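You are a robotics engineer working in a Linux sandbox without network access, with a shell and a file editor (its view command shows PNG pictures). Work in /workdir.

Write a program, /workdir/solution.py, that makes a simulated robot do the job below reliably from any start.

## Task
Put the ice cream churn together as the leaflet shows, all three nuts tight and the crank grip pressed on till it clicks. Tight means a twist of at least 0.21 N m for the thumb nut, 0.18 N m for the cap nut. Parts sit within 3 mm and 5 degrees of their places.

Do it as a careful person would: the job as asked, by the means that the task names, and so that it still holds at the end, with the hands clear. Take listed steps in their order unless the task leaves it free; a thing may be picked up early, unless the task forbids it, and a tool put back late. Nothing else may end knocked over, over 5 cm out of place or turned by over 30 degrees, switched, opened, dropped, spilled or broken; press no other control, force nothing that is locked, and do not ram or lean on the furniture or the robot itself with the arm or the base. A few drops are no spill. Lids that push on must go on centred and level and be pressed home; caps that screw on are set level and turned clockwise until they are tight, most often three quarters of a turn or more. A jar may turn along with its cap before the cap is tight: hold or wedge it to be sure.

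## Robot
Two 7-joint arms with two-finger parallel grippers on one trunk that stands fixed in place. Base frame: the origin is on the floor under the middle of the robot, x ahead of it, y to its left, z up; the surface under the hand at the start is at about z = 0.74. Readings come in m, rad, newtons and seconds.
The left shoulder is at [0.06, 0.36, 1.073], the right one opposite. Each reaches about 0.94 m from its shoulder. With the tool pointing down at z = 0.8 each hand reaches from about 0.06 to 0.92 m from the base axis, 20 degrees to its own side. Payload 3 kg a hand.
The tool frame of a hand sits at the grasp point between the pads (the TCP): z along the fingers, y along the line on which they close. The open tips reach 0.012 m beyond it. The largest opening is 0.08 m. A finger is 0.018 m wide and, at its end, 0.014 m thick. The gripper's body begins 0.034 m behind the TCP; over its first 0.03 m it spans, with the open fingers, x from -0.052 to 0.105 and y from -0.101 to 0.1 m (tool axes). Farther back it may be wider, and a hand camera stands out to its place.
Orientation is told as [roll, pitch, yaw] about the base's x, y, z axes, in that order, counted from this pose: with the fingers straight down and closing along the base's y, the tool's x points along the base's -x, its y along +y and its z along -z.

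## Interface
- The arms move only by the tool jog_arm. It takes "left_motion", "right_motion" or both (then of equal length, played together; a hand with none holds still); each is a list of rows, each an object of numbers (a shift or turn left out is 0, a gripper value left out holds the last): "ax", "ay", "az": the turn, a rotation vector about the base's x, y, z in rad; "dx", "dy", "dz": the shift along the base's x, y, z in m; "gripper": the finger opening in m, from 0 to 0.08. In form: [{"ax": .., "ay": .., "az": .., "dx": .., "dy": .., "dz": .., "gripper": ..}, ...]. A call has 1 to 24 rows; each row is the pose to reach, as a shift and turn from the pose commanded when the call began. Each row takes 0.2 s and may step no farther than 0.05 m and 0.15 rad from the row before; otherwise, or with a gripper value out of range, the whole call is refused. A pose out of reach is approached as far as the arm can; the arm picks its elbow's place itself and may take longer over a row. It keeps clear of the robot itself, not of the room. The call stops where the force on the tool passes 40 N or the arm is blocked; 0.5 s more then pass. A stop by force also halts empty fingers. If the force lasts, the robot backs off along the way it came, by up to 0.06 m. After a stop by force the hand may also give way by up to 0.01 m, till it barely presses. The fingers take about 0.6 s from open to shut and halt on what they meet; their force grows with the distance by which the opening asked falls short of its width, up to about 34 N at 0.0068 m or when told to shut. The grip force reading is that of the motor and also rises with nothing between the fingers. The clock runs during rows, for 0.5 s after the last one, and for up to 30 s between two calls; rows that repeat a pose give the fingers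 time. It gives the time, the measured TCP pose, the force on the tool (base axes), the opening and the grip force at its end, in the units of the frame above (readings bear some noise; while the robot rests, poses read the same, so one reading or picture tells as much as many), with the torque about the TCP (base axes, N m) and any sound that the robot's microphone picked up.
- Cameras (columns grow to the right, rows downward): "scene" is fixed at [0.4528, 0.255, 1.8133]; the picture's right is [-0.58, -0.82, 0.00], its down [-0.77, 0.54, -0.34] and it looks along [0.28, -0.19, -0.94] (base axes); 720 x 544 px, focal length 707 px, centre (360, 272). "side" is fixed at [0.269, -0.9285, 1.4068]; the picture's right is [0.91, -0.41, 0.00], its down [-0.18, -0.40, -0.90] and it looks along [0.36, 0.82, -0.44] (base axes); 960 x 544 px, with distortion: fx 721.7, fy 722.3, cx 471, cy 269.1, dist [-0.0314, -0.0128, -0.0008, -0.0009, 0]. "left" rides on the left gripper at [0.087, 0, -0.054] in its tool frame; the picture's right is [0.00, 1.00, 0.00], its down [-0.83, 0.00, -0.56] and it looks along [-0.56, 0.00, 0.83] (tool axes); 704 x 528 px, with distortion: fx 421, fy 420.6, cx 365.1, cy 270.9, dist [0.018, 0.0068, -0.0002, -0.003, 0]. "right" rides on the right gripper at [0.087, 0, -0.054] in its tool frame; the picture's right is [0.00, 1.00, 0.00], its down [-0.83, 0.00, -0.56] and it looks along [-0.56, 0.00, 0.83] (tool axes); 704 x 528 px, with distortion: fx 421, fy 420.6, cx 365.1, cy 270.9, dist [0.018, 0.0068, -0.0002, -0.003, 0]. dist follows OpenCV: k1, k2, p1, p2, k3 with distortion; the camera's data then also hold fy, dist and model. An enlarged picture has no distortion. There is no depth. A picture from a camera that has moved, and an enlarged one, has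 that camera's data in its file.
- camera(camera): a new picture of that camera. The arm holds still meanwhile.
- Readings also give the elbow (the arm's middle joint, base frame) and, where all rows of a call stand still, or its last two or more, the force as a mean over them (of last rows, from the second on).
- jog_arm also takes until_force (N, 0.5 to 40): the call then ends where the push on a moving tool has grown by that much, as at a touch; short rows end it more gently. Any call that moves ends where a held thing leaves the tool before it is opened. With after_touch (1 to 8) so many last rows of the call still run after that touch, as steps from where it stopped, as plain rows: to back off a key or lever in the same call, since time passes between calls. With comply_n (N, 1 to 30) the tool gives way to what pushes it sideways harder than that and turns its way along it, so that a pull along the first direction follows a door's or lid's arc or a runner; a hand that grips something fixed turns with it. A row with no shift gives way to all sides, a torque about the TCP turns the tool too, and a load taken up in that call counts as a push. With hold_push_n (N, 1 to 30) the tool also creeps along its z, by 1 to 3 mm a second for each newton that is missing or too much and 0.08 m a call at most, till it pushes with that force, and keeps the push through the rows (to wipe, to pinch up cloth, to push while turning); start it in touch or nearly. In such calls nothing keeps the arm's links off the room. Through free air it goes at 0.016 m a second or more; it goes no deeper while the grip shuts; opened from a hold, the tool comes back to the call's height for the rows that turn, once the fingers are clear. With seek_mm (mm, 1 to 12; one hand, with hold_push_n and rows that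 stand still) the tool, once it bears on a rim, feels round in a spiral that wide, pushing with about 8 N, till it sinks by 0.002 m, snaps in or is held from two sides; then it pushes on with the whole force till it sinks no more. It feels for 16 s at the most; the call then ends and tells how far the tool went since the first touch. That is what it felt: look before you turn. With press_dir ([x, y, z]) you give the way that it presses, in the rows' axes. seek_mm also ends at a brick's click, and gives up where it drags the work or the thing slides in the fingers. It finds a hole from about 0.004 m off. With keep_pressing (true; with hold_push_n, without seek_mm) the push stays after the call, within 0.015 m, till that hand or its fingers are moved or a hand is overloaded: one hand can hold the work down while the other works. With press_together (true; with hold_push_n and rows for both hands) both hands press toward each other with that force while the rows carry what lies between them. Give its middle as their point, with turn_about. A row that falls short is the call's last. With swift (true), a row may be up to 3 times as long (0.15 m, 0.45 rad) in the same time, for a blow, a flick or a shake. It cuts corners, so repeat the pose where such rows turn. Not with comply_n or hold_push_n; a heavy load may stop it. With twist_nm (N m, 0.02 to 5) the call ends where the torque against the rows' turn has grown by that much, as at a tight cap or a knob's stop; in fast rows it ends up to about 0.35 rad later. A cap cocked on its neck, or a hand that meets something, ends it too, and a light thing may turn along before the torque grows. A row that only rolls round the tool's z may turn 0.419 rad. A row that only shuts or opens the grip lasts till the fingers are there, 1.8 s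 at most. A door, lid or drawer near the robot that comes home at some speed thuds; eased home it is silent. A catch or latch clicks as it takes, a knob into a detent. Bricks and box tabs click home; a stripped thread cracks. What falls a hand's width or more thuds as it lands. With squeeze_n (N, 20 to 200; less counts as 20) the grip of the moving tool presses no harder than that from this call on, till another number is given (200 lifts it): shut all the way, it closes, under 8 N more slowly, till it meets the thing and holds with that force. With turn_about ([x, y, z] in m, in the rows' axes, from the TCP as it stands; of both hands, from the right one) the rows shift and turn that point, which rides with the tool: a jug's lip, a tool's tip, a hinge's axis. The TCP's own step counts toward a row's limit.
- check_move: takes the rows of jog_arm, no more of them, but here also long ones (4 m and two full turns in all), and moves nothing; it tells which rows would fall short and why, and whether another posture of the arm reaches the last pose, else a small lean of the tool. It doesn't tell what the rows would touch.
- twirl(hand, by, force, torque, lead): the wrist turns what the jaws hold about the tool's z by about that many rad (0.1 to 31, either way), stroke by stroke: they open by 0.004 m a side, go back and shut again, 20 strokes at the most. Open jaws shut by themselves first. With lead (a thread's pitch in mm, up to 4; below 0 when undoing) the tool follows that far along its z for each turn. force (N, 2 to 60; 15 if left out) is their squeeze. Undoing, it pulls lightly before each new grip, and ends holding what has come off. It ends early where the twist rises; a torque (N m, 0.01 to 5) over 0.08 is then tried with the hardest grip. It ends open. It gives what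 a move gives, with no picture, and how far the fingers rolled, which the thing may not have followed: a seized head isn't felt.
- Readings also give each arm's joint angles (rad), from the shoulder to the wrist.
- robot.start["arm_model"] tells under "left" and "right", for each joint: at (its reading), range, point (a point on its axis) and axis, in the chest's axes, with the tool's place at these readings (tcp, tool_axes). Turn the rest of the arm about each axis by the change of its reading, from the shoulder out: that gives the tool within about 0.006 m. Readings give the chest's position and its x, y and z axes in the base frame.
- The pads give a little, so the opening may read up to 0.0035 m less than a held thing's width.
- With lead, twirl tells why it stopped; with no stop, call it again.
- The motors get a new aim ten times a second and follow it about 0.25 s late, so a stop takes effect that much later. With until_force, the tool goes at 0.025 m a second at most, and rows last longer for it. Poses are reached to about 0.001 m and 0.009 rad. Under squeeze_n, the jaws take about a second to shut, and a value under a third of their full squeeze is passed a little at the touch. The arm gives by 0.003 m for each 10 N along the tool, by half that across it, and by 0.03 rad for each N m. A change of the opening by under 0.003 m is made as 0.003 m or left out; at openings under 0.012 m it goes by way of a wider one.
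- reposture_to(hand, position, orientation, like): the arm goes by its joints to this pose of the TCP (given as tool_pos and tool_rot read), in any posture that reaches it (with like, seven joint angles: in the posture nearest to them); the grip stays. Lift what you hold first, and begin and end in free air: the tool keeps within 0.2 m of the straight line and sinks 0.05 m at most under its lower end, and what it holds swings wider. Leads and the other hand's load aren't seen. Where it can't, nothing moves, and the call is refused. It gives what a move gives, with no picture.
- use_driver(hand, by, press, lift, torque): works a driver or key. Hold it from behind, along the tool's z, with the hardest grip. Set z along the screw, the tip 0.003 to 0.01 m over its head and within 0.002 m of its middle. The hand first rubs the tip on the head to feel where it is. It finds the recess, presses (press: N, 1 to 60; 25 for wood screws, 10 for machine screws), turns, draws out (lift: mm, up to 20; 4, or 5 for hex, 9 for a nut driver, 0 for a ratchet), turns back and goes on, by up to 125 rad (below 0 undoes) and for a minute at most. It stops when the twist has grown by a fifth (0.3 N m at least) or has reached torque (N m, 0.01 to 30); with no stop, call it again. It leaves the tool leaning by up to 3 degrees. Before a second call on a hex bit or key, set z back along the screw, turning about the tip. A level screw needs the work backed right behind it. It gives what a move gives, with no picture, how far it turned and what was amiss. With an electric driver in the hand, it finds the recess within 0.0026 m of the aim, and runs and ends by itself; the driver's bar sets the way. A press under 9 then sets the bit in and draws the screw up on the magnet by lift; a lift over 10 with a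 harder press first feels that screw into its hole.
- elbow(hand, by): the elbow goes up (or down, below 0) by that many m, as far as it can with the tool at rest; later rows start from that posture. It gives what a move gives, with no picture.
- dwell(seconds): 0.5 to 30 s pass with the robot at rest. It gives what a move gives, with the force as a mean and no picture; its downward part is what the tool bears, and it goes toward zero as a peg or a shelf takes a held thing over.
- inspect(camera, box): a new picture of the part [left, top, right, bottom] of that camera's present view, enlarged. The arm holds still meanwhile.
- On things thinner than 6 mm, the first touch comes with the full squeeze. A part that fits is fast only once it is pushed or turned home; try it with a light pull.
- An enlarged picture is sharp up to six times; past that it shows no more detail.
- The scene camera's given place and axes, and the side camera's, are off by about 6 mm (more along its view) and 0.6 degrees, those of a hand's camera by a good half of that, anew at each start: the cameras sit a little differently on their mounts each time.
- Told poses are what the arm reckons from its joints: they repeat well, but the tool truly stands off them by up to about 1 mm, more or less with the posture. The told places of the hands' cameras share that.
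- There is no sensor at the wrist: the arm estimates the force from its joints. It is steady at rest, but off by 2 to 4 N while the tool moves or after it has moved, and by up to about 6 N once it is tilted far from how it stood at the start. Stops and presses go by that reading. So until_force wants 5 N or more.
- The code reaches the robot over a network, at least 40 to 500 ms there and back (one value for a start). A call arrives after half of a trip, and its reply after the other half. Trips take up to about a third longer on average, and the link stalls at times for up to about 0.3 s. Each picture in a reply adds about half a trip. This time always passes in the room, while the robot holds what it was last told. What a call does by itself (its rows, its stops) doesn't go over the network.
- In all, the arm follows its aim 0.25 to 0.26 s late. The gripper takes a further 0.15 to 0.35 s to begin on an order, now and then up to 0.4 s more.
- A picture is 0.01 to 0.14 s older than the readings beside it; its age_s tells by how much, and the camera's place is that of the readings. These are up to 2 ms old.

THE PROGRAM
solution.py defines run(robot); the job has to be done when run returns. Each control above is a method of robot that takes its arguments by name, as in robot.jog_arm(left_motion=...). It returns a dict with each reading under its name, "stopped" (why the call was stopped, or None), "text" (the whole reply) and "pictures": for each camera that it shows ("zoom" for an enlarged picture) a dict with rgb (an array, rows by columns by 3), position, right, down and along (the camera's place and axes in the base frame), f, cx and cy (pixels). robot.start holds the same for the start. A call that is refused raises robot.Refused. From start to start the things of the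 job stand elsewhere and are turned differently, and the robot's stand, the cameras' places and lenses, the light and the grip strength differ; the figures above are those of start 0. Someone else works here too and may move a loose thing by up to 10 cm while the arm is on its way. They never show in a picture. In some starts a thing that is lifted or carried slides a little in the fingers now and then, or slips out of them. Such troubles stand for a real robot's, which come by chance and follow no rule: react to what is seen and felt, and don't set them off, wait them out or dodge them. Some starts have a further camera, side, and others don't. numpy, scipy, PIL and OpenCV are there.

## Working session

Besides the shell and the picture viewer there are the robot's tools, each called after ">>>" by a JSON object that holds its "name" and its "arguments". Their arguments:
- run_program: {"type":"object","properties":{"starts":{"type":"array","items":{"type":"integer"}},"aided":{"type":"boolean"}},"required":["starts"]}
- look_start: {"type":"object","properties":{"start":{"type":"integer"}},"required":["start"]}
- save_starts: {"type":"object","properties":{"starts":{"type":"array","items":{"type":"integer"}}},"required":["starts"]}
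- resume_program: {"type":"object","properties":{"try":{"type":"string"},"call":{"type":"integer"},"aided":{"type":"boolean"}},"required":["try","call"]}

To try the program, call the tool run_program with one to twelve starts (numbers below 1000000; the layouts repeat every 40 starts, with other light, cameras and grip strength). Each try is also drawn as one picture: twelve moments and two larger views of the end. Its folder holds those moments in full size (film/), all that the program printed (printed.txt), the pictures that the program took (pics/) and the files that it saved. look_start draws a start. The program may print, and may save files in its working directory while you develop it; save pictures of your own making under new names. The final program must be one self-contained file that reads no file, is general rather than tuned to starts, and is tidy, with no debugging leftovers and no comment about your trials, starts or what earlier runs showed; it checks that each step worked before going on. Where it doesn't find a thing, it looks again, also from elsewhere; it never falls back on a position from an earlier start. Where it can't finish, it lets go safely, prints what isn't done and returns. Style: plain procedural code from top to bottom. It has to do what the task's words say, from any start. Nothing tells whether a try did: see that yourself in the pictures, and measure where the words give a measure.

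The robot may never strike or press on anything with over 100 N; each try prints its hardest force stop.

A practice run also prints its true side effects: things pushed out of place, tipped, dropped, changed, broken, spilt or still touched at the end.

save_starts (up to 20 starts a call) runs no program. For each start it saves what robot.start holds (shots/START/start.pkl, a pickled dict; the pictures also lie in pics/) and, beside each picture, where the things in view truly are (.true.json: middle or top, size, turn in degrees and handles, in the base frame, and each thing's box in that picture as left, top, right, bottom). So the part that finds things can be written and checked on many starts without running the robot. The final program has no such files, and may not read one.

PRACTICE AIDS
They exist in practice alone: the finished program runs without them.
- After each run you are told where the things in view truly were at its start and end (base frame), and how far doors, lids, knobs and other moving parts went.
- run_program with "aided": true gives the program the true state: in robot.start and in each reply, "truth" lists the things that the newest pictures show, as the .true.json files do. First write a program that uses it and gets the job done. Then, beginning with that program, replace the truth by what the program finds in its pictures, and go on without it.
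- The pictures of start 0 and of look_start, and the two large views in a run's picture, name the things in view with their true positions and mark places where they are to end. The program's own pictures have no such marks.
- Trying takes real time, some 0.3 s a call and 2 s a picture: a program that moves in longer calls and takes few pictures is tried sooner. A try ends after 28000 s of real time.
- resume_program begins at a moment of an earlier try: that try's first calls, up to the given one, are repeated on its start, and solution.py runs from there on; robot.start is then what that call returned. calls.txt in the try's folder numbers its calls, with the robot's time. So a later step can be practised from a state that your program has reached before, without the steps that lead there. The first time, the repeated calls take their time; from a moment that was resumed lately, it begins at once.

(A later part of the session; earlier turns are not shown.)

```bash
cd /workdir && cat src/35_find.py src/40_motion.py
```

```text
# ---------------------------------------------------------------- finding parts on the table

def spots(radius, z, count=6):
    return circle(radius, z, sides=count)[:-1]


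def points_mm(*points):
    return np.array(points) / 1000


# For each part: its colour, points on it that show this colour, the turn after which it looks the same
# (0 if it is round) and the step in which its turn is tried. Larger parts come first.
LOOKS = {
    "tub": ("red", points_mm(*[(x, y, 134) for x in (-102, -90, 90, 102) for y in (-7, 7)]), 180, 5),
    "bridge": ("red", points_mm(*[(x, y, 12) for x in (-104, -55, -20, 20, 55, 104) for y in (-9, 9)]), 180, 3),
    "canister": ("steel", spots(36, 100, 10), 0, 1),
    "lid": ("cream", spots(38, 10, 10), 0, 1),
    "dasher": ("cream", points_mm(*[(x, 0, 79) for x in (-33, 33, -24, -15, 15, 24)]), 180, 12),
    "crank": ("red", points_mm((-9, 0, 11), (10, 8, 11), (10, -8, 11), (28, 0, 11), (42, 7, 11), (42, -7, 11)), 360, 8),
    "first nut": ("brass", spots(8, 14), 60, 20),
    "second nut": ("brass", spots(8, 14), 60, 20),
    "cap nut": ("black", spots(8, 18), 60, 20),
    "grip": ("brown", np.vstack([spots(7, 42, 4), spots(5, 15, 4)]), 0, 1),
}
# The angles, in degrees about its x, by which a part that has fallen may lie rolled over.
ROLLS = {"canister": [90, -90], "dasher": [90], "first nut": [90, 180], "second nut": [90, 180], "crank": [90, -90],
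         "cap nut": [90, 180], "grip": [87]}
PROPPED_ROLLS = {"dasher": [79, 103]}
DASHER_FOOT = 0.004


def resting(name, roll):
    """A part's pose on the table at the origin, rolled over by this angle."""
    if not roll:
        return upright(0, 0, TABLE + (DASHER_FOOT if name == "dasher" else 0))
    pose = frame(turn=(roll, 0, 0))
    points = apply(pose, SHAPES[name]["cloud"])
    return shifted(pose, 0, -(points[:, 1].min() + points[:, 1].max()) / 2, TABLE - points[:, 2].min())


def nearest_roll(name, pose):
    return min(np.radians([0] + ROLLS.get(name, [])), key=lambda roll: abs(wrap(roll - roll_of(pose))))


def likely_rolls(name):
    """The rolls with which a part may rest now: after a setback it may have toppled."""
    return np.radians([0] + (ROLLS.get(name, []) + PROPPED_ROLLS.get(name, []) if state["setbacks"] else []))


def toppled(pose):
    return pose[2, 2] < 0.5


def footprint(name, pose, count):
    """So many points on the table round the part at this pose."""
    points = apply(pose, SHAPES[name]["cloud"])[:, :2]
    return spaced([loop(1000 * points[ConvexHull(points).vertices], 1000 * TABLE)], count)[0]


def outline(name, pose):
    return FULL_CANISTER if name == "canister" and toppled(pose) else SHAPES[name]


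def colour_mask(picture, colour):
    """Where the picture has this colour, judged against the wood of the table, which fills most of it."""
    logs = np.log(picture["rgb"] + 6)
    tint = np.dstack([logs.mean(2), logs[..., 0] - logs[..., 1], logs[..., 1] - logs[..., 2]])
    light, red, yellow = np.moveaxis(tint - np.median(tint[60:350:4, ::4].reshape(-1, 3), axis=0), 2, 0)
    mask = {"wood": (abs(red) < 0.1) & (abs(yellow) < 0.1),
            "red": red > 0.22,
            "steel": (red < -0.09) & (yellow < -0.2),
            "cream": (red < -0.06) & (yellow < -0.06) & (light > -0.9),
            "brass": (yellow > 0.18) & (red < 0.25),
            "black": (light < -0.3) & (red < -0.05) & (yellow < -0.12),
            "brown": (light < -0.4) & (red > -0.1) & (red < 0.25)}[colour]
    return cv2.dilate(mask.astype(np.float32), np.ones((3, 3)))


def seen_past(picture, *left_out):
    """The picture, told that the fingers and all known things but these may hide what is looked for."""
    blockers = [(SHAPES[name]["solids"] + SHAPES[name]["masks"], pose)
                for name, pose in things.items() if name not in left_out]
    return dict(picture, blockers=picture["blockers"] + blockers)


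def middle_of(name, pose):
    return apply(pose, SHAPES[name]["cloud"]).mean(0)


def locate(name, guess, picture, span=0.006, turn=0.1):
    """Fits a part at rest to a picture, from a guess that may be off by span and turn."""
    spans, basis, view = np.array([span, span, 0, 0, 0, turn if LOOKS[name][2] else 0]), guess, seen_past(picture, name)
    if toppled(guess):
        spans[5], basis = turn, upright(*middle_of(name, guess), yaw_of(guess))
    spread = spans / 2
    if toppled(guess) and name in ("dasher", "crank"):
        spread[2:5] = 0.001, 0.03, 0.05
    pose, score = fit(outline(name, guess), guess, view, spans, max(span / 8, 0.001), basis, spread)
    if toppled(pose) and name in TELLTALES and len(edges(TELLTALES[name], pose, view)[0]) > 60:
        score += 0.4 * (refine(TELLTALES[name], pose, view, [0.0003] * 3 + [0] * 3)[1] - 0.55)
    return pose, score


def find(name, picture, roll, near=None):
    """Searches the table in a picture, or only near a spot, for a part that rests with this roll; gives a pose and a score."""
    colour, keys, period, turn_step = LOOKS[name]
    view, rest = seen_past(picture, name), resting(name, roll)
    mask, wood = colour_mask(picture, colour), colour_mask(picture, "wood")
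    keys, around = apply(rest, keys), footprint(name, rest, 16)
    around[:, :2] *= 1.05 + 0.008 / norm(around[:, :2], axis=1, keepdims=True)
    farthest, least_wood = 1.0, 0.45
    if abs(rest[2, 2]) < 0.5:
        period, turn_step = 360, np.degrees(0.006 / norm(around[:, :2], axis=1).max())
        if name == "canister":
            keys, period, farthest, least_wood = points_mm(*[(0, y, 820) for y in (-8, 8, -24, 24)]), 180, 0.88, 0.3
    x, y = np.meshgrid(np.arange(0.52, farthest, 0.004), np.arange(-0.42, 0.68, 0.004))
    grid = np.c_[x.ravel(), y.ravel(), np.zeros(x.size)]
    grid = grid[np.hypot(grid[:, 0], abs(grid[:, 1]) - 0.36) < 0.975]
    if near is not None:
        grid = grid[norm(grid[:, :2] - near[:2], axis=1) < 0.04]
    for spot in state["empty spots"]:
        grid = grid[norm(grid[:, :2] - spot, axis=1) > 0.015]
    tried = []
    for yaw in np.radians(np.arange(0, max(period, 1), turn_step)):
        places, turn = grid, upright(0, 0, 0, yaw)
        for image, points, least in ((mask, keys[:2], 0.4), (mask, keys, 0.72), (wood, around, least_wood)):
            if len(places):
                places = places[sample(image, project(picture, places[:, None] + apply(turn, points))).mean(1) > least]
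        for solids, pose in view["blockers"]:
            middles = apply(inv(pose), places + apply(turn, keys).mean(0))
            places = places[~hidden(middles, apply(inv(pose), picture["camera"][:3, 3]), solids)]
        tiles = np.floor(places[:, :2] / 0.04) @ (1, 100)
        for tile in np.unique(tiles):
            candidates = np.tile(turn @ rest, (np.sum(tiles == tile), 1, 1))
            candidates[:, :3, 3] += places[tiles == tile]
            merit = search(outline(name, rest), candidates[len(candidates) // 2], view, candidates, 0.004)
            tried.append((merit.max(), candidates[merit.argmax()]))
    tried.sort(key=lambda entry: -entry[0])
    fits = [locate(name, pose, picture, 0.005, np.radians(turn_step)) for _, pose in tried[:8]]
    fits = [(pose, score * edges(outline(name, pose), pose, view)[2]) for pose, score in fits]
    return best_fit(fits)


def best_fit(fits):
    return max(fits, key=lambda entry: entry[1], default=(None, 0.0))
# ---------------------------------------------------------------- moving the arms

SHOULDERS = {"left": np.array([0.06, 0.36, 1.073]), "right": np.array([0.06, -0.36, 1.073])}
SIGN = {"left": 1, "right": -1}
OTHER = {"left": "right", "right": "left"}
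REACH, UTMOST_REACH = 0.706, 0.716
ROW_KEYS = ("dx", "dy", "dz", "ax", "ay", "az")

state = {}
things = {}


def send(control, **arguments):
    reply = getattr(state["robot"], control)(**arguments)
    if "left_tool_pos" in reply:
        state["readings"] = reply
    state["heard"] += "".join(line for line in reply["text"].splitlines() if line.startswith("heard"))
    return reply


def reading(hand, name):
    return state["readings"][hand + "_" + name]


def tool(hand):
    return frame(reading(hand, "tool_pos"), Rotation.from_euler("xyz", reading(hand, "tool_rot")).as_rotvec()) @ DOWN


def hand_pose(x, y, z, yaw=0.0, pitch=0.0):
    """A tool pose with the fingers down; a pitch below 0 swings them away from the camera's side."""
    return upright(x, y, z, yaw) @ frame(turn=(0, pitch, 0)) @ DOWN


def backed(pose, distance):
    return pose @ frame((0, 0, -distance))


def heading(hand, pose):
    way = pose[:3, 3] - SHOULDERS[hand]
    return np.arctan2(way[1], way[0])


def stretch(hand, pose):
    """How far the arm has to stretch from its shoulder to its wrist for this pose of the tool."""
    way = pose[:3, 3] - 0.207 * pose[:3, 2] - SHOULDERS[hand]
    along = way @ pose[:3, 2]
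    return np.hypot(along, norm(way - along * pose[:3, 2]) - 0.088)


def within_reach(hand, pose, limit=REACH + 0.004):
    """The pose, drawn toward the shoulder as far as it takes to reach it."""
    back = -0.002 * np.array([np.cos(heading(hand, pose)), np.sin(heading(hand, pose))])
    while stretch(hand, pose) > limit:
        pose = shifted(pose, *back)
    return pose


def yaw_and_lean(pose):
    axis = np.cross((0, 0, -1.0), pose[:3, 2])
    lean = axis * np.arctan2(norm(axis), -pose[2, 2]) / max(norm(axis), 1e-9)
    return yaw_of(frame(turn=-lean) @ pose @ DOWN), lean


def wrist_turn(hand, pose):
    """The tool's yaw, counted from the middle of the wrist's range, which spans 2.86 rad either way."""
    return wrap(yaw_and_lean(pose)[0] - heading(hand, pose) + SIGN[hand] * 0.785)


def between(hand, start, end, step=0.045):
    """Poses from start to end, turning the way round that stays within the wrist's range."""
    yaws = [wrist_turn(hand, pose) + heading(hand, pose) - SIGN[hand] * 0.785 for pose in (start, end)]
    first, last = (np.r_[pose[:3, 3], yaw_and_lean(pose)[1], yaw] for pose, yaw in zip((start, end), yaws))
    change = last - first
    count = int(max(norm(change[:3]) / step, norm(change[3:6]) / 0.14 + abs(change[6]) / 0.14)) + 1
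    steps = (first + change * (index + 1) / count for index in range(count))
    return [frame(values[:3], values[3:6]) @ upright(0, 0, 0, values[6]) @ DOWN for values in steps]


def row(start, end):
    return dict(zip(ROW_KEYS, map(float, np.r_[end[:3, 3] - start[:3, 3], turn_of(end @ inv(start))])))


def jog(hand, rows, **options):
    reply = send("jog_arm", **{hand + "_motion": rows}, **options)
    if hand in state["held"] and ("left the tool" in (reply["stopped"] or "") or reading(hand, "opening") < 0.0015):
        name = state["held"].pop(hand)[0]
        del things[name]
        raise RuntimeError("the %s slipped out of the fingers" % name)
    return reply


def follow(hand, poses, opening=None, **options):
    """Moves the tool through the poses; gives the last reply, which tells of a stop."""
    poses = [tool(hand)] + [within_reach(hand, pose, UTMOST_REACH) for pose in poses]
    for first in range(0, len(poses) - 1, 20):
        rows = [row(poses[first], pose) for pose in poses[first + 1:first + 21]]
        if opening is not None:
            rows = [dict(values, gripper=opening) for values in rows]
        reply = jog(hand, rows, **options)
        if reply["stopped"]:
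            break
    return reply


def move(hand, target, step=0.045, **options):
    return follow(hand, between(hand, tool(hand), target, step), **options)


def settle(hand, target):
    """Takes out what a move has left of error."""
    for _ in range(3):
        error = inv(tool(hand)) @ target
        if norm(error[:3, 3]) < 0.0006 and norm(turn_of(error)) < 0.004:
            break
        move(hand, target)


def grip(hand, opening):
    jog(hand, [dict(gripper=float(opening))])
    return reading(hand, "opening")


# ---------------------------------------------------------------- keeping clear

def obstacles(*left_out):
    """Points on all known things, and on a slope behind them that stands for the leaflet."""
    clouds = [apply(pose, SHAPES[name]["cloud"]) for name, pose in things.items() if name not in left_out]
    y, height = np.meshgrid(np.arange(-0.4, 0.5, 0.02), np.arange(0, 0.28, 0.02))
    clouds.append(np.c_[state["back"] + 0.7 * height.ravel(), y.ravel(), TABLE + height.ravel()])
    return np.vstack(clouds)


def clearance(pose, boxes, cloud):
    """The least distance (up to 0.04 m) from boxes that ride with the pose to the points."""
    points = apply(inv(pose), cloud)
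    points = points[((points > boxes[:, 0].min(0) - 0.04) & (points < boxes[:, 1].max(0) + 0.04)).all(1)]
    outside = np.maximum(boxes[:, None, 0] - points, points - boxes[:, None, 1]).clip(0)
    return np.sqrt((outside ** 2).sum(2).min(initial=0.04 ** 2))


def headroom(pose, boxes):
    """How high the boxes stay above the table."""
    return pose[2, 3] + (boxes * pose[2, :3]).min(1).sum(1).min() - TABLE


def load_boxes(hand):
    """The hand's boxes, with one more for what it holds and for how far that could slide down."""
    boxes = hand_boxes(max(reading(hand, "opening"), 0.0))
    if hand in state["held"]:
        name, in_hand = state["held"][hand]
        points = apply(in_hand, SHAPES[name]["cloud"])
        slide = np.clip(0.012 - points[:, 2].min(), 0, 0.04) - 0.01
        points = np.vstack([points, points - slide * tool(hand)[2, :3]])
        boxes = np.vstack([boxes, [[points.min(0), points.max(0)]]])
    return boxes


def route(hand, target, opening):
    """The lowest way up, across and down to the target that passes everything with room to spare."""
    start = tool(hand)
    boxes = np.vstack([load_boxes(hand), hand_boxes(opening or 0.0)])
    cloud = obstacles(*[name for name, _ in state["held"].values()])
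    lowest = max(start[2, 3], target[2, 3], TABLE + 0.06)
    for height in np.arange(lowest, max(lowest, 1.1) + 0.01, 0.02):
        up, over = (within_reach(hand, shifted(pose, dz=height - pose[2, 3])) for pose in (start, target))
        room = min([0.025] + [clearance(pose, boxes, cloud) - 0.002 for pose in (start, target) if pose[2, 3] > height - 0.01])
        if all(clearance(pose, boxes, cloud) >= max(room, 0.012) and headroom(pose, boxes) > 0.005
               for pose in [up] + between(hand, up, over, 0.015)):
            break
    poses = []
    for first, last in ((start, up), (up, over), (over, target)):
        if norm(first - last) > 0.003 or last is target:
            poses += between(hand, first, last, 0.03 if hand in state["held"] else 0.045) + [last]
    return poses


def travel(hand, target, opening=None):
    """Goes through free air to the target, which has open room above it."""
    reply = follow(hand, route(hand, target, opening), opening)
    error = inv(tool(hand)) @ target
    if norm(error[:3, 3]) > 0.012 or norm(turn_of(error)) > 0.12:
        raise RuntimeError("the %s arm did not get where it was sent (%s)" % (hand, reply["stopped"] or "out of reach"))


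def unlock_elbow(hand):
    """Bends an elbow back that has been stretched through its dead point."""
    angles = list(reading(hand, "joint angles"))
    if angles[3] < 0.47:
        target = within_reach(hand, shifted(tool(hand), dz=0.06), REACH - 0.02)
        send("reposture_to", hand=hand, position=target[:3, 3].tolist(), orientation=list(reading(hand, "tool_rot")),
             like=angles[:3] + [1.1] + angles[4:])


def park(hand):
    target = hand_pose(0.47, SIGN[hand] * 0.42, 1.03)
    if norm(tool(hand) - target) > 0.05:
        travel(hand, target)
```

```bash
cd /workdir && cat src/50_look.py src/60_plan.py
```

```text
# ---------------------------------------------------------------- looking

VIEWPOINTS = [("left", 0.58, 0.16, 1.12, 0), ("right", 0.60, -0.14, 1.06, 0), ("left", 0.58, 0.38, 1.10, 0),
              ("left", 0.72, 0.36, 1.06, -1.2), ("right", 0.72, -0.12, 1.06, 1.0), ("left", 0.54, 0.10, 1.02, 0),
              ("right", 0.74, -0.16, 1.04, 0), ("left", 0.74, 0.42, 1.06, 0)]


def look(hand, points=None):
    """A picture from a hand's camera: all of its view, or enlarged on the given points."""
    lens = state["robot"].start["pictures"][hand]
    size = np.array(lens["rgb"].shape[1::-1])
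    middle, half = size / 2, size / 2
    if points is not None:
        seen = apply(inv(tool(hand) @ state["mount"][hand]), points)
        place = pixels(dict(f=lens["f"], centre=np.array([lens["cx"], lens["cy"]])), seen).clip(0, size)
        margin = 0.014 * lens["f"] / max(seen[:, 2].mean(), 0.05)
        half = size * np.clip(max((np.ptp(place, axis=0) / 2 + margin) / size), 0.1, 0.5)
        middle = np.clip((place.min(0) + place.max(0)) / 2, half, size - half)
    shot = send("inspect", camera=hand, box=[int(edge) for edge in np.r_[middle - half, middle + half]])["pictures"]["zoom"]
    axes = Rotation.from_matrix(np.array([shot["right"], shot["down"], shot["along"]]).T)
    pose = frame(shot["position"], axes.as_rotvec()) @ inv(MOUNT)
    picture = dict(prepare(shot, pose @ state["mount"][hand]), tool=pose)
    for boxes, place in ((hand_boxes(reading(hand, "opening"))[:4], pose),
                         (hand_boxes(reading(OTHER[hand], "opening")), tool(OTHER[hand]))):
        picture["blockers"].append(([solid([corners]) for corners in box_corners(boxes)], place))
    if hand in state["held"]:
        name, in_hand = state["held"][hand]
        things[name] = pose @ in_hand
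    return picture


def look_at(hand, name):
    return look(hand, apply(things[name], SHAPES[name]["cloud"]))


def calibrate(hand):
    """Finds, once, how the camera really sits on the hand, from the edges of the open pads."""
    for _, x, y, z, yaw in [viewpoint for viewpoint in VIEWPOINTS if viewpoint[0] == hand]:
        if state["mount"][hand] is MOUNT:
            travel(hand, hand_pose(x, y, z, yaw), 0.08)
            picture = dict(look(hand, apply(tool(hand), np.vstack(OPEN_PADS["lines"]))), camera=MOUNT, blockers=[])
            shifts = MOUNT @ offsets((0.016, 0.016, 0.032, 0, 0, 0), (0.001, 0.001, 0.002, 1, 1, 1)) @ inv(MOUNT)
            pose = shifts[search(OPEN_PADS, np.eye(4), picture, shifts, 0.001).argmax()]
            pose, score = refine(OPEN_PADS, pose, picture, [0.004] * 3 + [0.006] * 3, pose @ MOUNT, 0.001)
            note("calibrate", hand, score)  #D
            if score > 0.5:
                state["mount"][hand] = inv(pose) @ MOUNT
    if state["mount"][hand] is MOUNT:
        raise RuntimeError("the %s camera does not show the pads" % hand)


def recognise(names, picture):
    """Enters those of the named parts that the picture shows on the table."""
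    for name in names:
        fits = [find(name, picture, roll) for roll in likely_rolls(name)]
        pose, score = best_fit(fits)
        note("find", name, score, pose, all=" ".join("%.2f" % fit[1] for fit in fits))  #D
        if score > (0.44 if state["setbacks"] else 0.52):
            things[name] = pose
            if name == "tub":
                things[name] = upright(*pose[:3, 3], wrap(yaw_of(pose) + np.pi / 2, np.pi) - np.pi / 2)
            if name == "dasher" and not toppled(pose) and score > 0.6 - 0.6 * ("stand" not in things):
                things["stand"] = upright(*pose[:2, 3], TABLE)


def survey(names, viewpoints=VIEWPOINTS):
    """Looks over the table, from one place after another, until the named parts are found; tells whether they are."""
    for hand, x, y, z, yaw in viewpoints:
        missing = [name for name in names if name not in things]
        if missing and hand not in state["held"]:
            park(OTHER[hand])
            calibrate(hand)
            travel(hand, hand_pose(x, y, z, yaw), 0.08)
            picture = look(hand)
            recognise(missing, picture)
            for name in missing if state["setbacks"] else ():
                for _ in range(3):
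                    if name in things and (name == "tub" or examine(name)):
                        break
                    recognise([name] * (name not in things), picture)
                else:
                    things.pop(name, None)
    return all(name in things for name in names)


def examine(name):
    """Looks from close above, past what stands in the way, at what has been taken for a part; tells whether it is that."""
    points, cloud = apply(things[name], SHAPES[name]["cloud"]), obstacles()
    hand = "left" if points[:, 1].mean() > 0 else "right"
    lens, views = state["robot"].start["pictures"][hand], []
    for yaw in (0, 1.0, -1.0):
        target = within_reach(hand, hand_pose(*points.mean(0)[:2], max(points[:, 2].max() + 0.12, 0.9), yaw))
        while clearance(target, hand_boxes(0.08), cloud) < 0.025:
            target = within_reach(hand, shifted(target, dz=0.02))
        view = seen_past(dict(lens, camera=target @ MOUNT, centre=np.array([lens["cx"], lens["cy"]]), blockers=[]), name)
        views.append((target, edges(outline(name, things[name]), things[name], view)[2] - 0.1 * abs(yaw)))
    park(OTHER[hand])
    calibrate(hand)
    travel(hand, best_fit(views)[0], 0.08)
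    return look_closely(hand, name)


def mouth_missed(pose):
    """Whether the fingers have failed at that end of the lying canister which this pose takes for its mouth."""
    return toppled(pose) and any(norm(apply(pose, (0, 0, 0.09)) - failed[:3, 3]) < 0.06 for failed in state["failed poses"])


def look_closely(hand, name):
    """Measures a part at rest and what stands round it; forgets the part if it is not there, and tells so."""
    picture, guesses, middle = look(hand), [things[name]], middle_of(name, things[name])
    if state["setbacks"] and name != "tub" and not ("tub" in things and norm(middle[:2] - things["tub"][:2, 3]) < 0.08):
        fits = [find(name, picture, roll, middle) for roll in likely_rolls(name)]
        guesses += [pose for pose, score in fits if score > 0.3]
        guesses += [turned_about(middle_of(name, pose), np.pi) @ pose for pose in guesses if abs(pose[2, 2]) < 0.5]
    enlarged = look(hand, np.vstack([apply(guess, SHAPES[name]["cloud"]) for guess in guesses]))
    fits = [locate(name, guess, enlarged, 0.012, 0.15) for guess in guesses]
    pose, score = best_fit([(pose, score - 0.15 * (name == "canister" and mouth_missed(pose))) for pose, score in fits])
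    note("close", name, score, pose, off=pose[:3, 3] - things[name][:3, 3], all=" ".join("%.2f" % fit[1] for fit in fits))  #D
    if score < (0.25 if name == "tub" else 0.44):
        del things[name]
        state["empty spots"].append(middle[:2])
        recognise([name], picture)
        return False
    update(name, pose)
    for other in [other for other in things if other in LOOKS and other not in ["tub", name] + state["seated"]]:
        if edges(SHAPES[other], things[other], seen_past(picture, other))[2] > 0.5:
            pose, score = locate(other, things[other], picture, 0.008)
            if score < 0.4 and name != "tub":
                pose, score = find(other, picture, 0)
                score -= 0.15
            note("  near", other, score, pose)  #D
            if score > 0.5:
                update(other, pose)
    return True


def update(name, pose):
    """Gives a part its measured pose, and moves along what is joined to it."""
    joined = [name]
    if name == "tub" or name in state["seated"]:
        joined = ["tub"] + state["seated"]
    elif name == "dasher" and norm((things["stand"] - things[name])[:3, 3]) < 0.01:
        joined.append("stand")
    change = pose @ inv(things[name])
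    for part in joined:
        things[part] = change @ things[part]


def measure_churn():
    """Measures from above where the churn stands now, and searches the table for it if it is gone."""
    park("right")
    for _ in range(3):
        before = things["tub"]
        travel("left", within_reach("left", hand_pose(*before[:2, 3], 1.0, yaw_of(before) + np.pi / 2)), 0.08)
        if look_closely("left", "tub"):
            return
        survey(["tub"])
        pose, things["tub"] = things.get("tub", before), before
        update("tub", pose)
    raise RuntimeError("the churn is nowhere to be seen")


def churn_in_place(hand):
    """Whether the churn still stands where it was measured."""
    name = "bridge" if "bridge" in state["seated"] else "tub"
    pose, score = locate(name, things[name], look(hand), 0.005, 0.02)
    note("track", name, score, pose, off=pose[:3, 3] - things[name][:3, 3])  #D
    return score > 0.25


# How far, in shift and tilt, a part that has dropped into the churn may be off its seat.
ASTRAY = {"canister": (0.028, 0.028, 0.008, 0.15, 0.15), "dasher": (0.012, 0.012, 0.004, 0.4, 0.4),
          "lid": (0.016, 0.016, 0.024, 0.4, 0.4)}


def search_churn(name, seat):
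    """Looks whether a part that is missing is on its seat or close to it."""
    measure_churn()
    guess, (_, _, period, turn_step) = things["tub"] @ seat, LOOKS[name]
    spans = ASTRAY.get(name, (0.004, 0.004, 0.008, 0.1, 0.1))
    points = apply(guess, SHAPES[name]["cloud"])
    picture = seen_past(look("left", np.vstack([points + spans[:3], points - spans[:3]])), name)
    fits = [fit(SHAPES[name], guess @ upright(0, 0, 0, turn), picture, (*spans, 0), 0.003,
                spread=(0.002, 0.002, 0.002, 0.03, 0.03, 0.1)) for turn in np.radians(np.arange(0, max(period, 1), turn_step))]
    pose, score = best_fit(fits)
    note("churn", name, score, pose)  #D
    if score > 0.5:
        things[name] = pose


def measure_shaft(hand, lean):
    """Measures how the dasher, which stands loosely in its socket, leans and is turned."""
    picture = seen_past(look(hand, apply(things["dasher"], SHAFT["cloud"])), "dasher")
    pose, score = fit(SHAFT, things["dasher"], picture, (0, 0, 0, lean, lean, 0.2), 0.0007)
    note("shaft", "dasher", score, pose, off=apply(pose, (0, 0, .14)) - apply(things["dasher"], (0, 0, .14)))  #D
    if score > 0.25:
        things["dasher"] = pose
    return score > 0.25


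def measure_held(hand):
    """Measures how the part sits in the fingers, where it may have slid down or swung."""
    name, in_hand = state["held"][hand]
    body = apply(tool(hand) @ in_hand, SHAPES[name]["cloud"])
    picture = seen_past(look(hand, np.vstack([body, body - (0, 0, 0.015)])), name)
    edges_shown = FULL_CANISTER if name == "canister" else SHAPES[name]
    pads = upright(*picture["tool"][:3, 3], yaw_of(picture["tool"] @ upright(0, 0, 0, np.pi / 2)) - np.pi / 2)
    spread = (0.0005, 0.0005, 0.002, 0.02, 0.02, 0.05 if name == "dasher" else 0.005)
    fits = [fit(edges_shown, things[name], picture, (0, 0, 0.002, 0, 0.04, 0), basis=pads, spread=spread)]
    for drop in np.arange(0, body[:, 2].max() - pads[2, 3] + 0.012, 0.008):
        pose, score = fit(edges_shown, shifted(things[name], dz=-drop), picture, (0, 0, 0.004, 0, 0.3, 0), basis=pads, spread=spread)
        fits.append((pose, score - 0.08))
    pose, score = best_fit(fits)
    if name == "bridge":
        by_holes, holes_score = fit(BRIDGE_HOLES, pose, picture, (0.006, 0, 0, 0, 0, 0), 0.0005, spread=(0.002, 0.0002, 0, 0, 0, 0))
        pose = by_holes if holes_score > 0.35 else pose
    change = inv(picture["tool"]) @ pose @ inv(in_hand)  #D
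    note("held", name, score, pose, off=change[:3, 3], turn=turn_of(change))  #D
    if score > 0.3:
        state["held"][hand] = name, inv(picture["tool"]) @ pose
        things[name] = pose
    return score > 0.3


# ---------------------------------------------------------------- choosing grasps

# Where the pads take a part, in mm: the x of an upright axis, their distance from it, their height, the step
# in degrees by which the hand may turn round that axis, and the part's width there. Last comes how far the
# hand may lean if it is to put the part on the churn; below 0, the hold serves only to move it on the table.
NUT_HOLDS = [(0, 0, 16, 60, 26, 0), (0, 0, 16, 15, 28, -1)]
HOLDS = {
    "tub": [(0, radius, 88, 15, 11, -1) for radius in (-80.5, 80.5)],
    "canister": [(0, radius, 80, 15, 5, 0.3) for radius in (-43.65, 43.65)],
    "dasher": [(0, 0, 122.5, 15, 14, 0.45)],
    "lid": [(0, 0, 30, 15, 31, 0.3)],
    "bridge": [(x, 0, 14, 180, 32, 0.45) for x in range(-60, 61, 10)],
    "first nut": NUT_HOLDS,
    "second nut": NUT_HOLDS,
    "crank": [(0, 0, 14, 360, 27, 0), (54.7, 0, 27, 15, 8, -1)],
    "cap nut": [(0, 0, 18, 60, 26, 0), (0, 0, 18, 15, 28, -1)],
    "grip": [(0, 0, 30, 15, 25, 0)],
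}
# Where they take a toppled part: the x and z of the spot, the width there and the axis along which they close.
NUT_SIDE_HOLDS = [(0, 8, 28, "x"), (0, 7.5, 15, "z")]
SIDE_HOLDS = {
    "canister": [(x, 88, 5, "x") for x in (-43.65, 43.65)],
    "dasher": [(0, 118, 14, "x"), (0, 98, 14, "x"), (0, 7, 10, "x"), (-22, 50.5, 61, "z"), (22, 50.5, 61, "z")],
    "first nut": NUT_SIDE_HOLDS,
    "second nut": NUT_SIDE_HOLDS,
    "crank": [(54.7, 25, 8, "x"), (25, 5.75, 11.5, "z")],
    "cap nut": [(0, 9, 28, "x"), (0, 10.5, 21, "z")],
    "grip": [(0, 28, 25, "x"), (0, 23, 46, "z")],
}
HOVER = 0.055
TABLE_EDGE = 0.56
FORK_HEADING = 0.35
ORDER = ["canister", "dasher", "lid", "bridge", "first nut", "second nut", "crank", "cap nut", "grip"]


def opening_for(width):
    return min(width + 0.016, 0.08)


def upright_grasps(name, final):
    """The ways to hold a standing part: a cost, the tool's pose in the part's frame and the width."""
    found = []
    for x, radius, z, step, width, most_lean in HOLDS[name]:
        for pitch, yaw in itertools.product(np.arange(-6, 7) * 0.15, np.radians(np.arange(0, 360, step))):
            if not final or abs(pitch) < most_lean + 0.01:
                height = max(z, 2 + 12 * np.cos(pitch) + 9 * np.sin(abs(pitch)))
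                pose = upright(x / 1000, 0, 0, yaw) @ hand_pose(0, radius / 1000, height / 1000, 0, pitch)
                if clearance(pose, hand_boxes(0)[4:], SHAPES[name]["cloud"]) > 0.003:
                    found.append((2 * abs(pitch) + 0.02 * abs(x) + 0.5 * (most_lean < 0), pose, width / 1000))
    return found


def side_grasps(name):
    """The ways to hold a toppled part."""
    found = []
    on_pads = [(0, 2), (0, 6), (0, 9), (-6, 8), (6, 8)]
    for (x, z, width, axis), roll, yaw, (across, along) in itertools.product(
            SIDE_HOLDS[name], np.arange(-39, 40) * 0.08, (-np.pi / 2, np.pi / 2), on_pads):
        spot = frame((x / 1000, 0, z / 1000), (0, np.pi / 2 * (axis == "z"), 0))
        pose = spot @ frame(turn=(roll, 0, 0)) @ hand_pose(0, 0, 0, yaw) @ frame((-across / 1000, 0, -along / 1000))
        if clearance(pose, hand_boxes(opening_for(width / 1000)), SHAPES[name]["cloud"]) > 0.003:
            found.append((0.05 * (along + abs(across)) + 0.5 * (axis == "z"), pose, width / 1000))
    return found


def grasps(name, final):
    """The grasps for a part as it rests now; if final, those that serve to put it on the churn."""
    if not toppled(things[name]):
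        return upright_grasps(name, final)
    return [choice for choice in side_grasps(name) if not final or name == "dasher" and choice[1][2, 3] > 0.11]


def twins(name):
    """The part's pose, and those that a nut upside down cannot be told from."""
    return [things[name] @ upright(0, 0, 0, turn) for turn in np.arange(6 if things[name][2, 2] < -0.9 else 1) * np.pi / 3]


def clears_table(pose):
    boxes = hand_boxes(0.03)
    return headroom(pose, boxes[:4]) > 0.0015 and headroom(pose, boxes[4:]) > 0.005


def effort(hand, pose, boxes, cloud, limit=REACH):
    """What it costs to come down to this pose: in room, reach, lean and turn of the wrist. Infinite if it can't be done."""
    lean = np.arccos(np.clip(-pose[2, 2], -1, 1))
    if lean > 1.15 or not clears_table(pose):
        return np.inf
    reach = max(stretch(hand, place) for place in (pose, shifted(pose, dz=HOVER), backed(pose, HOVER)))
    turn = abs(wrist_turn(hand, pose))
    if reach > limit or turn > 2.55:
        return np.inf
    ways_off = [shifted(pose, dz=0.03)] + [backed(pose, distance) for distance in (0.03, HOVER) if lean > 0.1]
    room = min(clearance(place, boxes, cloud) for place in [pose] + ways_off)
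    if room < 0.005:
        return np.inf
    failures = sum(norm(pose - failed) < 0.3 for failed in state["failed poses"])
    return 100 * max(0.02 - room, 0) + 30 * max(reach - 0.68, 0) + 3 * max(lean - 0.9, 0) + 0.1 * turn + 1.5 * failures


def ways_to_take(hand, name, pose, choices, cloud):
    """Those grasps that suit the part at this pose, the easiest first."""
    ways = [(cost + effort(hand, pose @ grasp, hand_boxes(opening_for(width)), cloud), grasp, width)
            for cost, grasp, width in choices]
    return sorted((way for way in ways if way[0] < np.inf), key=lambda way: way[0])


def best_place(hand, name, grasp, width, places, final):
    """Of the places for a part, the easiest with this grasp, and its cost."""
    boxes = hand_boxes(opening_for(width))[4 if final else 0:]
    cloud, limit = (obstacles(name, "dasher"), UTMOST_REACH) if final else (obstacles(name), REACH)
    costs = [effort(hand, place @ grasp, boxes, cloud, limit) + 0.05 * norm(turn_of(inv(place) @ things[name]))
             for place in places]
    return min(costs), places[int(np.argmin(costs))]


def plan(hand, name, places, final):
    """The best way to take a part from where it rests to one of the places: cost, tool pose, grasp, width and place."""
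    plans, choices, cloud = [], grasps(name, final), obstacles(name)
    if len(places) == 1:
        choices = [choice for choice in choices if clears_table(places[0] @ choice[1])]
    for pose in twins(name):
        for cost, grasp, width in ways_to_take(hand, name, pose, choices, cloud):
            more, place = best_place(hand, name, grasp, width, places, final)
            if name == "tub":
                pull = (place - pose)[:2, 3]
                more += 2 - 2 * (place[:2, :3] @ grasp[:3, 3]) @ pull / norm(grasp[:2, 3]) / norm(pull)
            here = norm(turn_of(inv(tool(hand)) @ pose @ grasp)) < 0.12
            if more < np.inf:
                plans.append((cost + more - 0.5 * here, pose @ grasp, grasp, width, place))
                if len(plans) % 40 == 0:
                    break
    return min(plans, key=lambda entry: entry[0], default=None)


def plan_move(name, drawback, roll=None):
    """The cost, hand and free place on the table for moving a part, and for turning it to this roll if one is given."""
    cloud, start = obstacles(name), things[name]
    rest = resting(name, nearest_roll(name, start) if roll is None else roll)
    ground, rim = cKDTree(cloud[:, :2]), footprint(name, rest, 40)
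    choices = [choice for choice in grasps(name, False) if clears_table(rest @ choice[1])]
    ways = []
    for hand in SIGN:
        found = [way for pose in twins(name) for way in ways_to_take(hand, name, pose, choices, cloud)]
        ways += [(hand, way) for way in sorted(found, key=lambda way: way[0])[:6]]
    turns = np.radians(np.arange(0, 360, 15 if name == "bridge" else 40))
    nearest = TABLE_EDGE + 0.04 * toppled(start)
    spots = [upright(x, y, 0, yaw_of(start) + turn) for x, y, turn
             in itertools.product(np.arange(0.58, 0.77, 0.02), np.arange(-0.32, 0.55, 0.02), turns)]
    best = (np.inf, None, None)
    for cost, spot in sorted(((5 * norm(spot[:2, 3] - start[:2, 3]), spot) for spot in spots), key=lambda entry: entry[0]):
        if not ways or cost + min(way[0] for _, way in ways) > best[0] - 0.4:
            break
        points = apply(spot, rim)[:, :2]
        if points[:, 0].min() < nearest or ground.query(points, distance_upper_bound=0.016)[0].min() < 0.015:
            continue
        more, hand = min((plain + effort(hand, spot @ rest @ grasp, hand_boxes(opening_for(width)), cloud), hand)
                         for hand, (plain, grasp, width) in ways)
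        if cost + more < best[0]:
            best = min(best, (cost + more + drawback(spot @ rest), hand, spot @ rest), key=lambda entry: entry[0])
    note("plan move", name, *best)  #D
    return best


def rolling_way(spot):
    """The poses of the left hand, astride the lying canister, that roll it to the spot and turn it there; none if it can't."""
    start, cloud = things["canister"], obstacles("canister")
    middle, end, turn = middle_of("canister", start), middle_of("canister", spot), wrap(yaw_of(spot) - yaw_of(start))
    motions = [frame((end - middle) * share) for share in np.linspace(0, 1, int(norm(end - middle) / 0.015) + 2)]
    motions += [turned_about(end, angle) @ motions[-1] for angle in np.linspace(0, turn, int(abs(turn) / 0.1) + 2)]
    room, body = cKDTree(cloud), apply(start, SHAPES["canister"]["cloud"][::3])
    gaps = [min(room.query(points, distance_upper_bound=0.01)[0].min(), points[:, 0].min() - TABLE_EDGE + 0.04, 0.008)
            for points in (apply(motion, body) for motion in motions)]
    for side in (-np.pi / 2, np.pi / 2) if min(gaps) > gaps[0] - 0.002 else ():
        way = [motion @ hand_pose(*middle[:2], TABLE + 0.08, yaw_of(start) + side) for motion in motions]
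        if all(effort("left", pose, hand_boxes(0.08), cloud) < np.inf for pose in way):
            return way
    return []


def plan_roll(drawback):
    """The cost, hand and place for rolling and turning the lying canister, which is too wide for the jaws."""
    start, options = things["canister"], []
    for distance, turn in itertools.product(np.arange(-7, 8) * 0.02, np.arange(-10, 11) * 0.3):
        spot = shifted(turned_about(middle_of("canister", start), turn) @ start, *distance * start[:3, 0])
        options.append((10 * abs(distance) + 0.3 * abs(turn) + drawback(spot), "left", spot))
    options = sorted((option for option in options if option[0] < np.inf), key=lambda option: option[0])
    return next((option for option in options if norm(option[2] - start) > 0.01 and rolling_way(option[2])), (np.inf, None, None))


def plan_handover(name, seats):
    """How to move or turn a part so that the left hand can take it to the churn; failing that, how to make room round it."""
    cloud, roll = obstacles(name), roll_of(things[name])
    if not toppled(things[name]):
        wanted = [choice for choice in grasps(name, True) if choice[1][2, 2] < -0.999]
    elif name == "dasher":
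        wanted = [choice for choice in grasps(name, True) if best_place("left", name, *choice[1:], seats, True)[0] < np.inf]
    else:
        goal = np.pi / 2 if abs(roll) > 2.4 else 0.0
        rolls = [goal + short * (1 if goal else np.sign(roll)) for short in (0, 0.1, 0.2, 0.3) if short < 0.25 or name != "grip"]
        for next_roll in rolls:
            _, hand, spot = plan_move(name, lambda spot: 0, next_roll)
            if hand:
                return hand, name, spot
        wanted = [choice for choice in side_grasps(name) if clears_table(resting(name, rolls[-1]) @ choice[1])]

    def drawback(spot):
        return min((way[0] for way in ways_to_take("left", name, spot, wanted, cloud)), default=np.inf)

    _, hand, spot = plan_roll(drawback) if name == "canister" and toppled(things[name]) else plan_move(name, drawback)
    if hand:
        return hand, name, spot
    body = cKDTree(apply(things[name], SHAPES[name]["cloud"]))
    loose = [other for other in ORDER if other in things and other != name and other not in state["seated"]]
    gaps = {other: body.query(things[other][:3, 3])[0] for other in loose}
    for other in sorted((other for other in loose if gaps[other] < 0.13), key=gaps.get):
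        _, hand, spot = plan_move(other, lambda spot: 0 if body.query(spot[:3, 3])[0] > 0.15 and spot[1, 3] < -0.1 else np.inf)
        if hand:
            return hand, other, spot
    raise RuntimeError("neither hand can get at the " + name)


def fork_pose(tub, distance):
    """The right hand, level and with its camera down, at this distance from the churn's axis."""
    return upright(*tub[:2, 3], TABLE + 0.15, FORK_HEADING) @ hand_pose(-distance, 0, 0, 0, -np.pi / 2 - 0.03)


def stretch_for(tub):
    """How far an arm has to stretch at most for the work on a tub that stands here."""
    studs = [stretch("left", hand_pose(*apply(tub, (x, 0, 0.17)))) for x in (-STUD_X, STUD_X)]
    return max(*studs, stretch("right", fork_pose(tub, 0.06)))


def plan_tub(home):
    """A place for the tub, close to its home, where its studs are in reach and the other parts have room."""
    room, tub, needs = cKDTree(obstacles("tub", *state["seated"])), things["tub"], []
    for name in [name for name in ORDER if name in things and name not in state["seated"]]:
        cloud = obstacles("tub", *ORDER[:ORDER.index(name) + 1])
        ways = [(hand, way) for hand in SIGN for way in ways_to_take(hand, name, things[name], grasps(name, False), cloud)]
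        if ways and norm(things[name][:2, 3] - tub[:2, 3]) < 0.3:
            needs.append((name, sorted(ways, key=lambda way: way[1][0])))
    best_cost, best = np.inf, tub
    shifts = itertools.product(np.arange(-14, 11) * 0.01, np.arange(-10, 13) * 0.01)
    for shift in sorted(shifts, key=norm):
        cost, place = 25 * norm(shift) + 0.8 * any(shift), shifted(tub, *shift)
        if cost >= best_cost:
            break
        cost += 3 * (any(shift) and norm(place[:2, 3] - home[:2, 3]) > 0.043)
        cloud = apply(place, SHAPES["tub"]["cloud"])
        if stretch_for(place) > 0.703 - 0.006 * any(shift) or place[0, 3] < 0.68:
            continue
        if any(shift) and min(room.query(cloud - share * np.r_[shift, 0], distance_upper_bound=0.02)[0].min()
                              for share in (0, 0.4)) < 0.015:
            continue
        for name, ways in needs:
            least = np.inf
            for hand, (plain, grasp, width) in ways:
                if plain >= least:
                    break
                gap = clearance(things[name] @ grasp, hand_boxes(opening_for(width)), cloud)
                if gap > 0.01:
                    least = min(least, plain + 100 * max(0.022 - gap, 0))
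            cost += min(max(least - ways[0][1][0] - 1, 0), 10)
        if cost < best_cost:
            best_cost, best = cost, place
    note("plan tub", "tub", best_cost, best, shift=best[:3, 3] - tub[:3, 3])  #D
    return best
```

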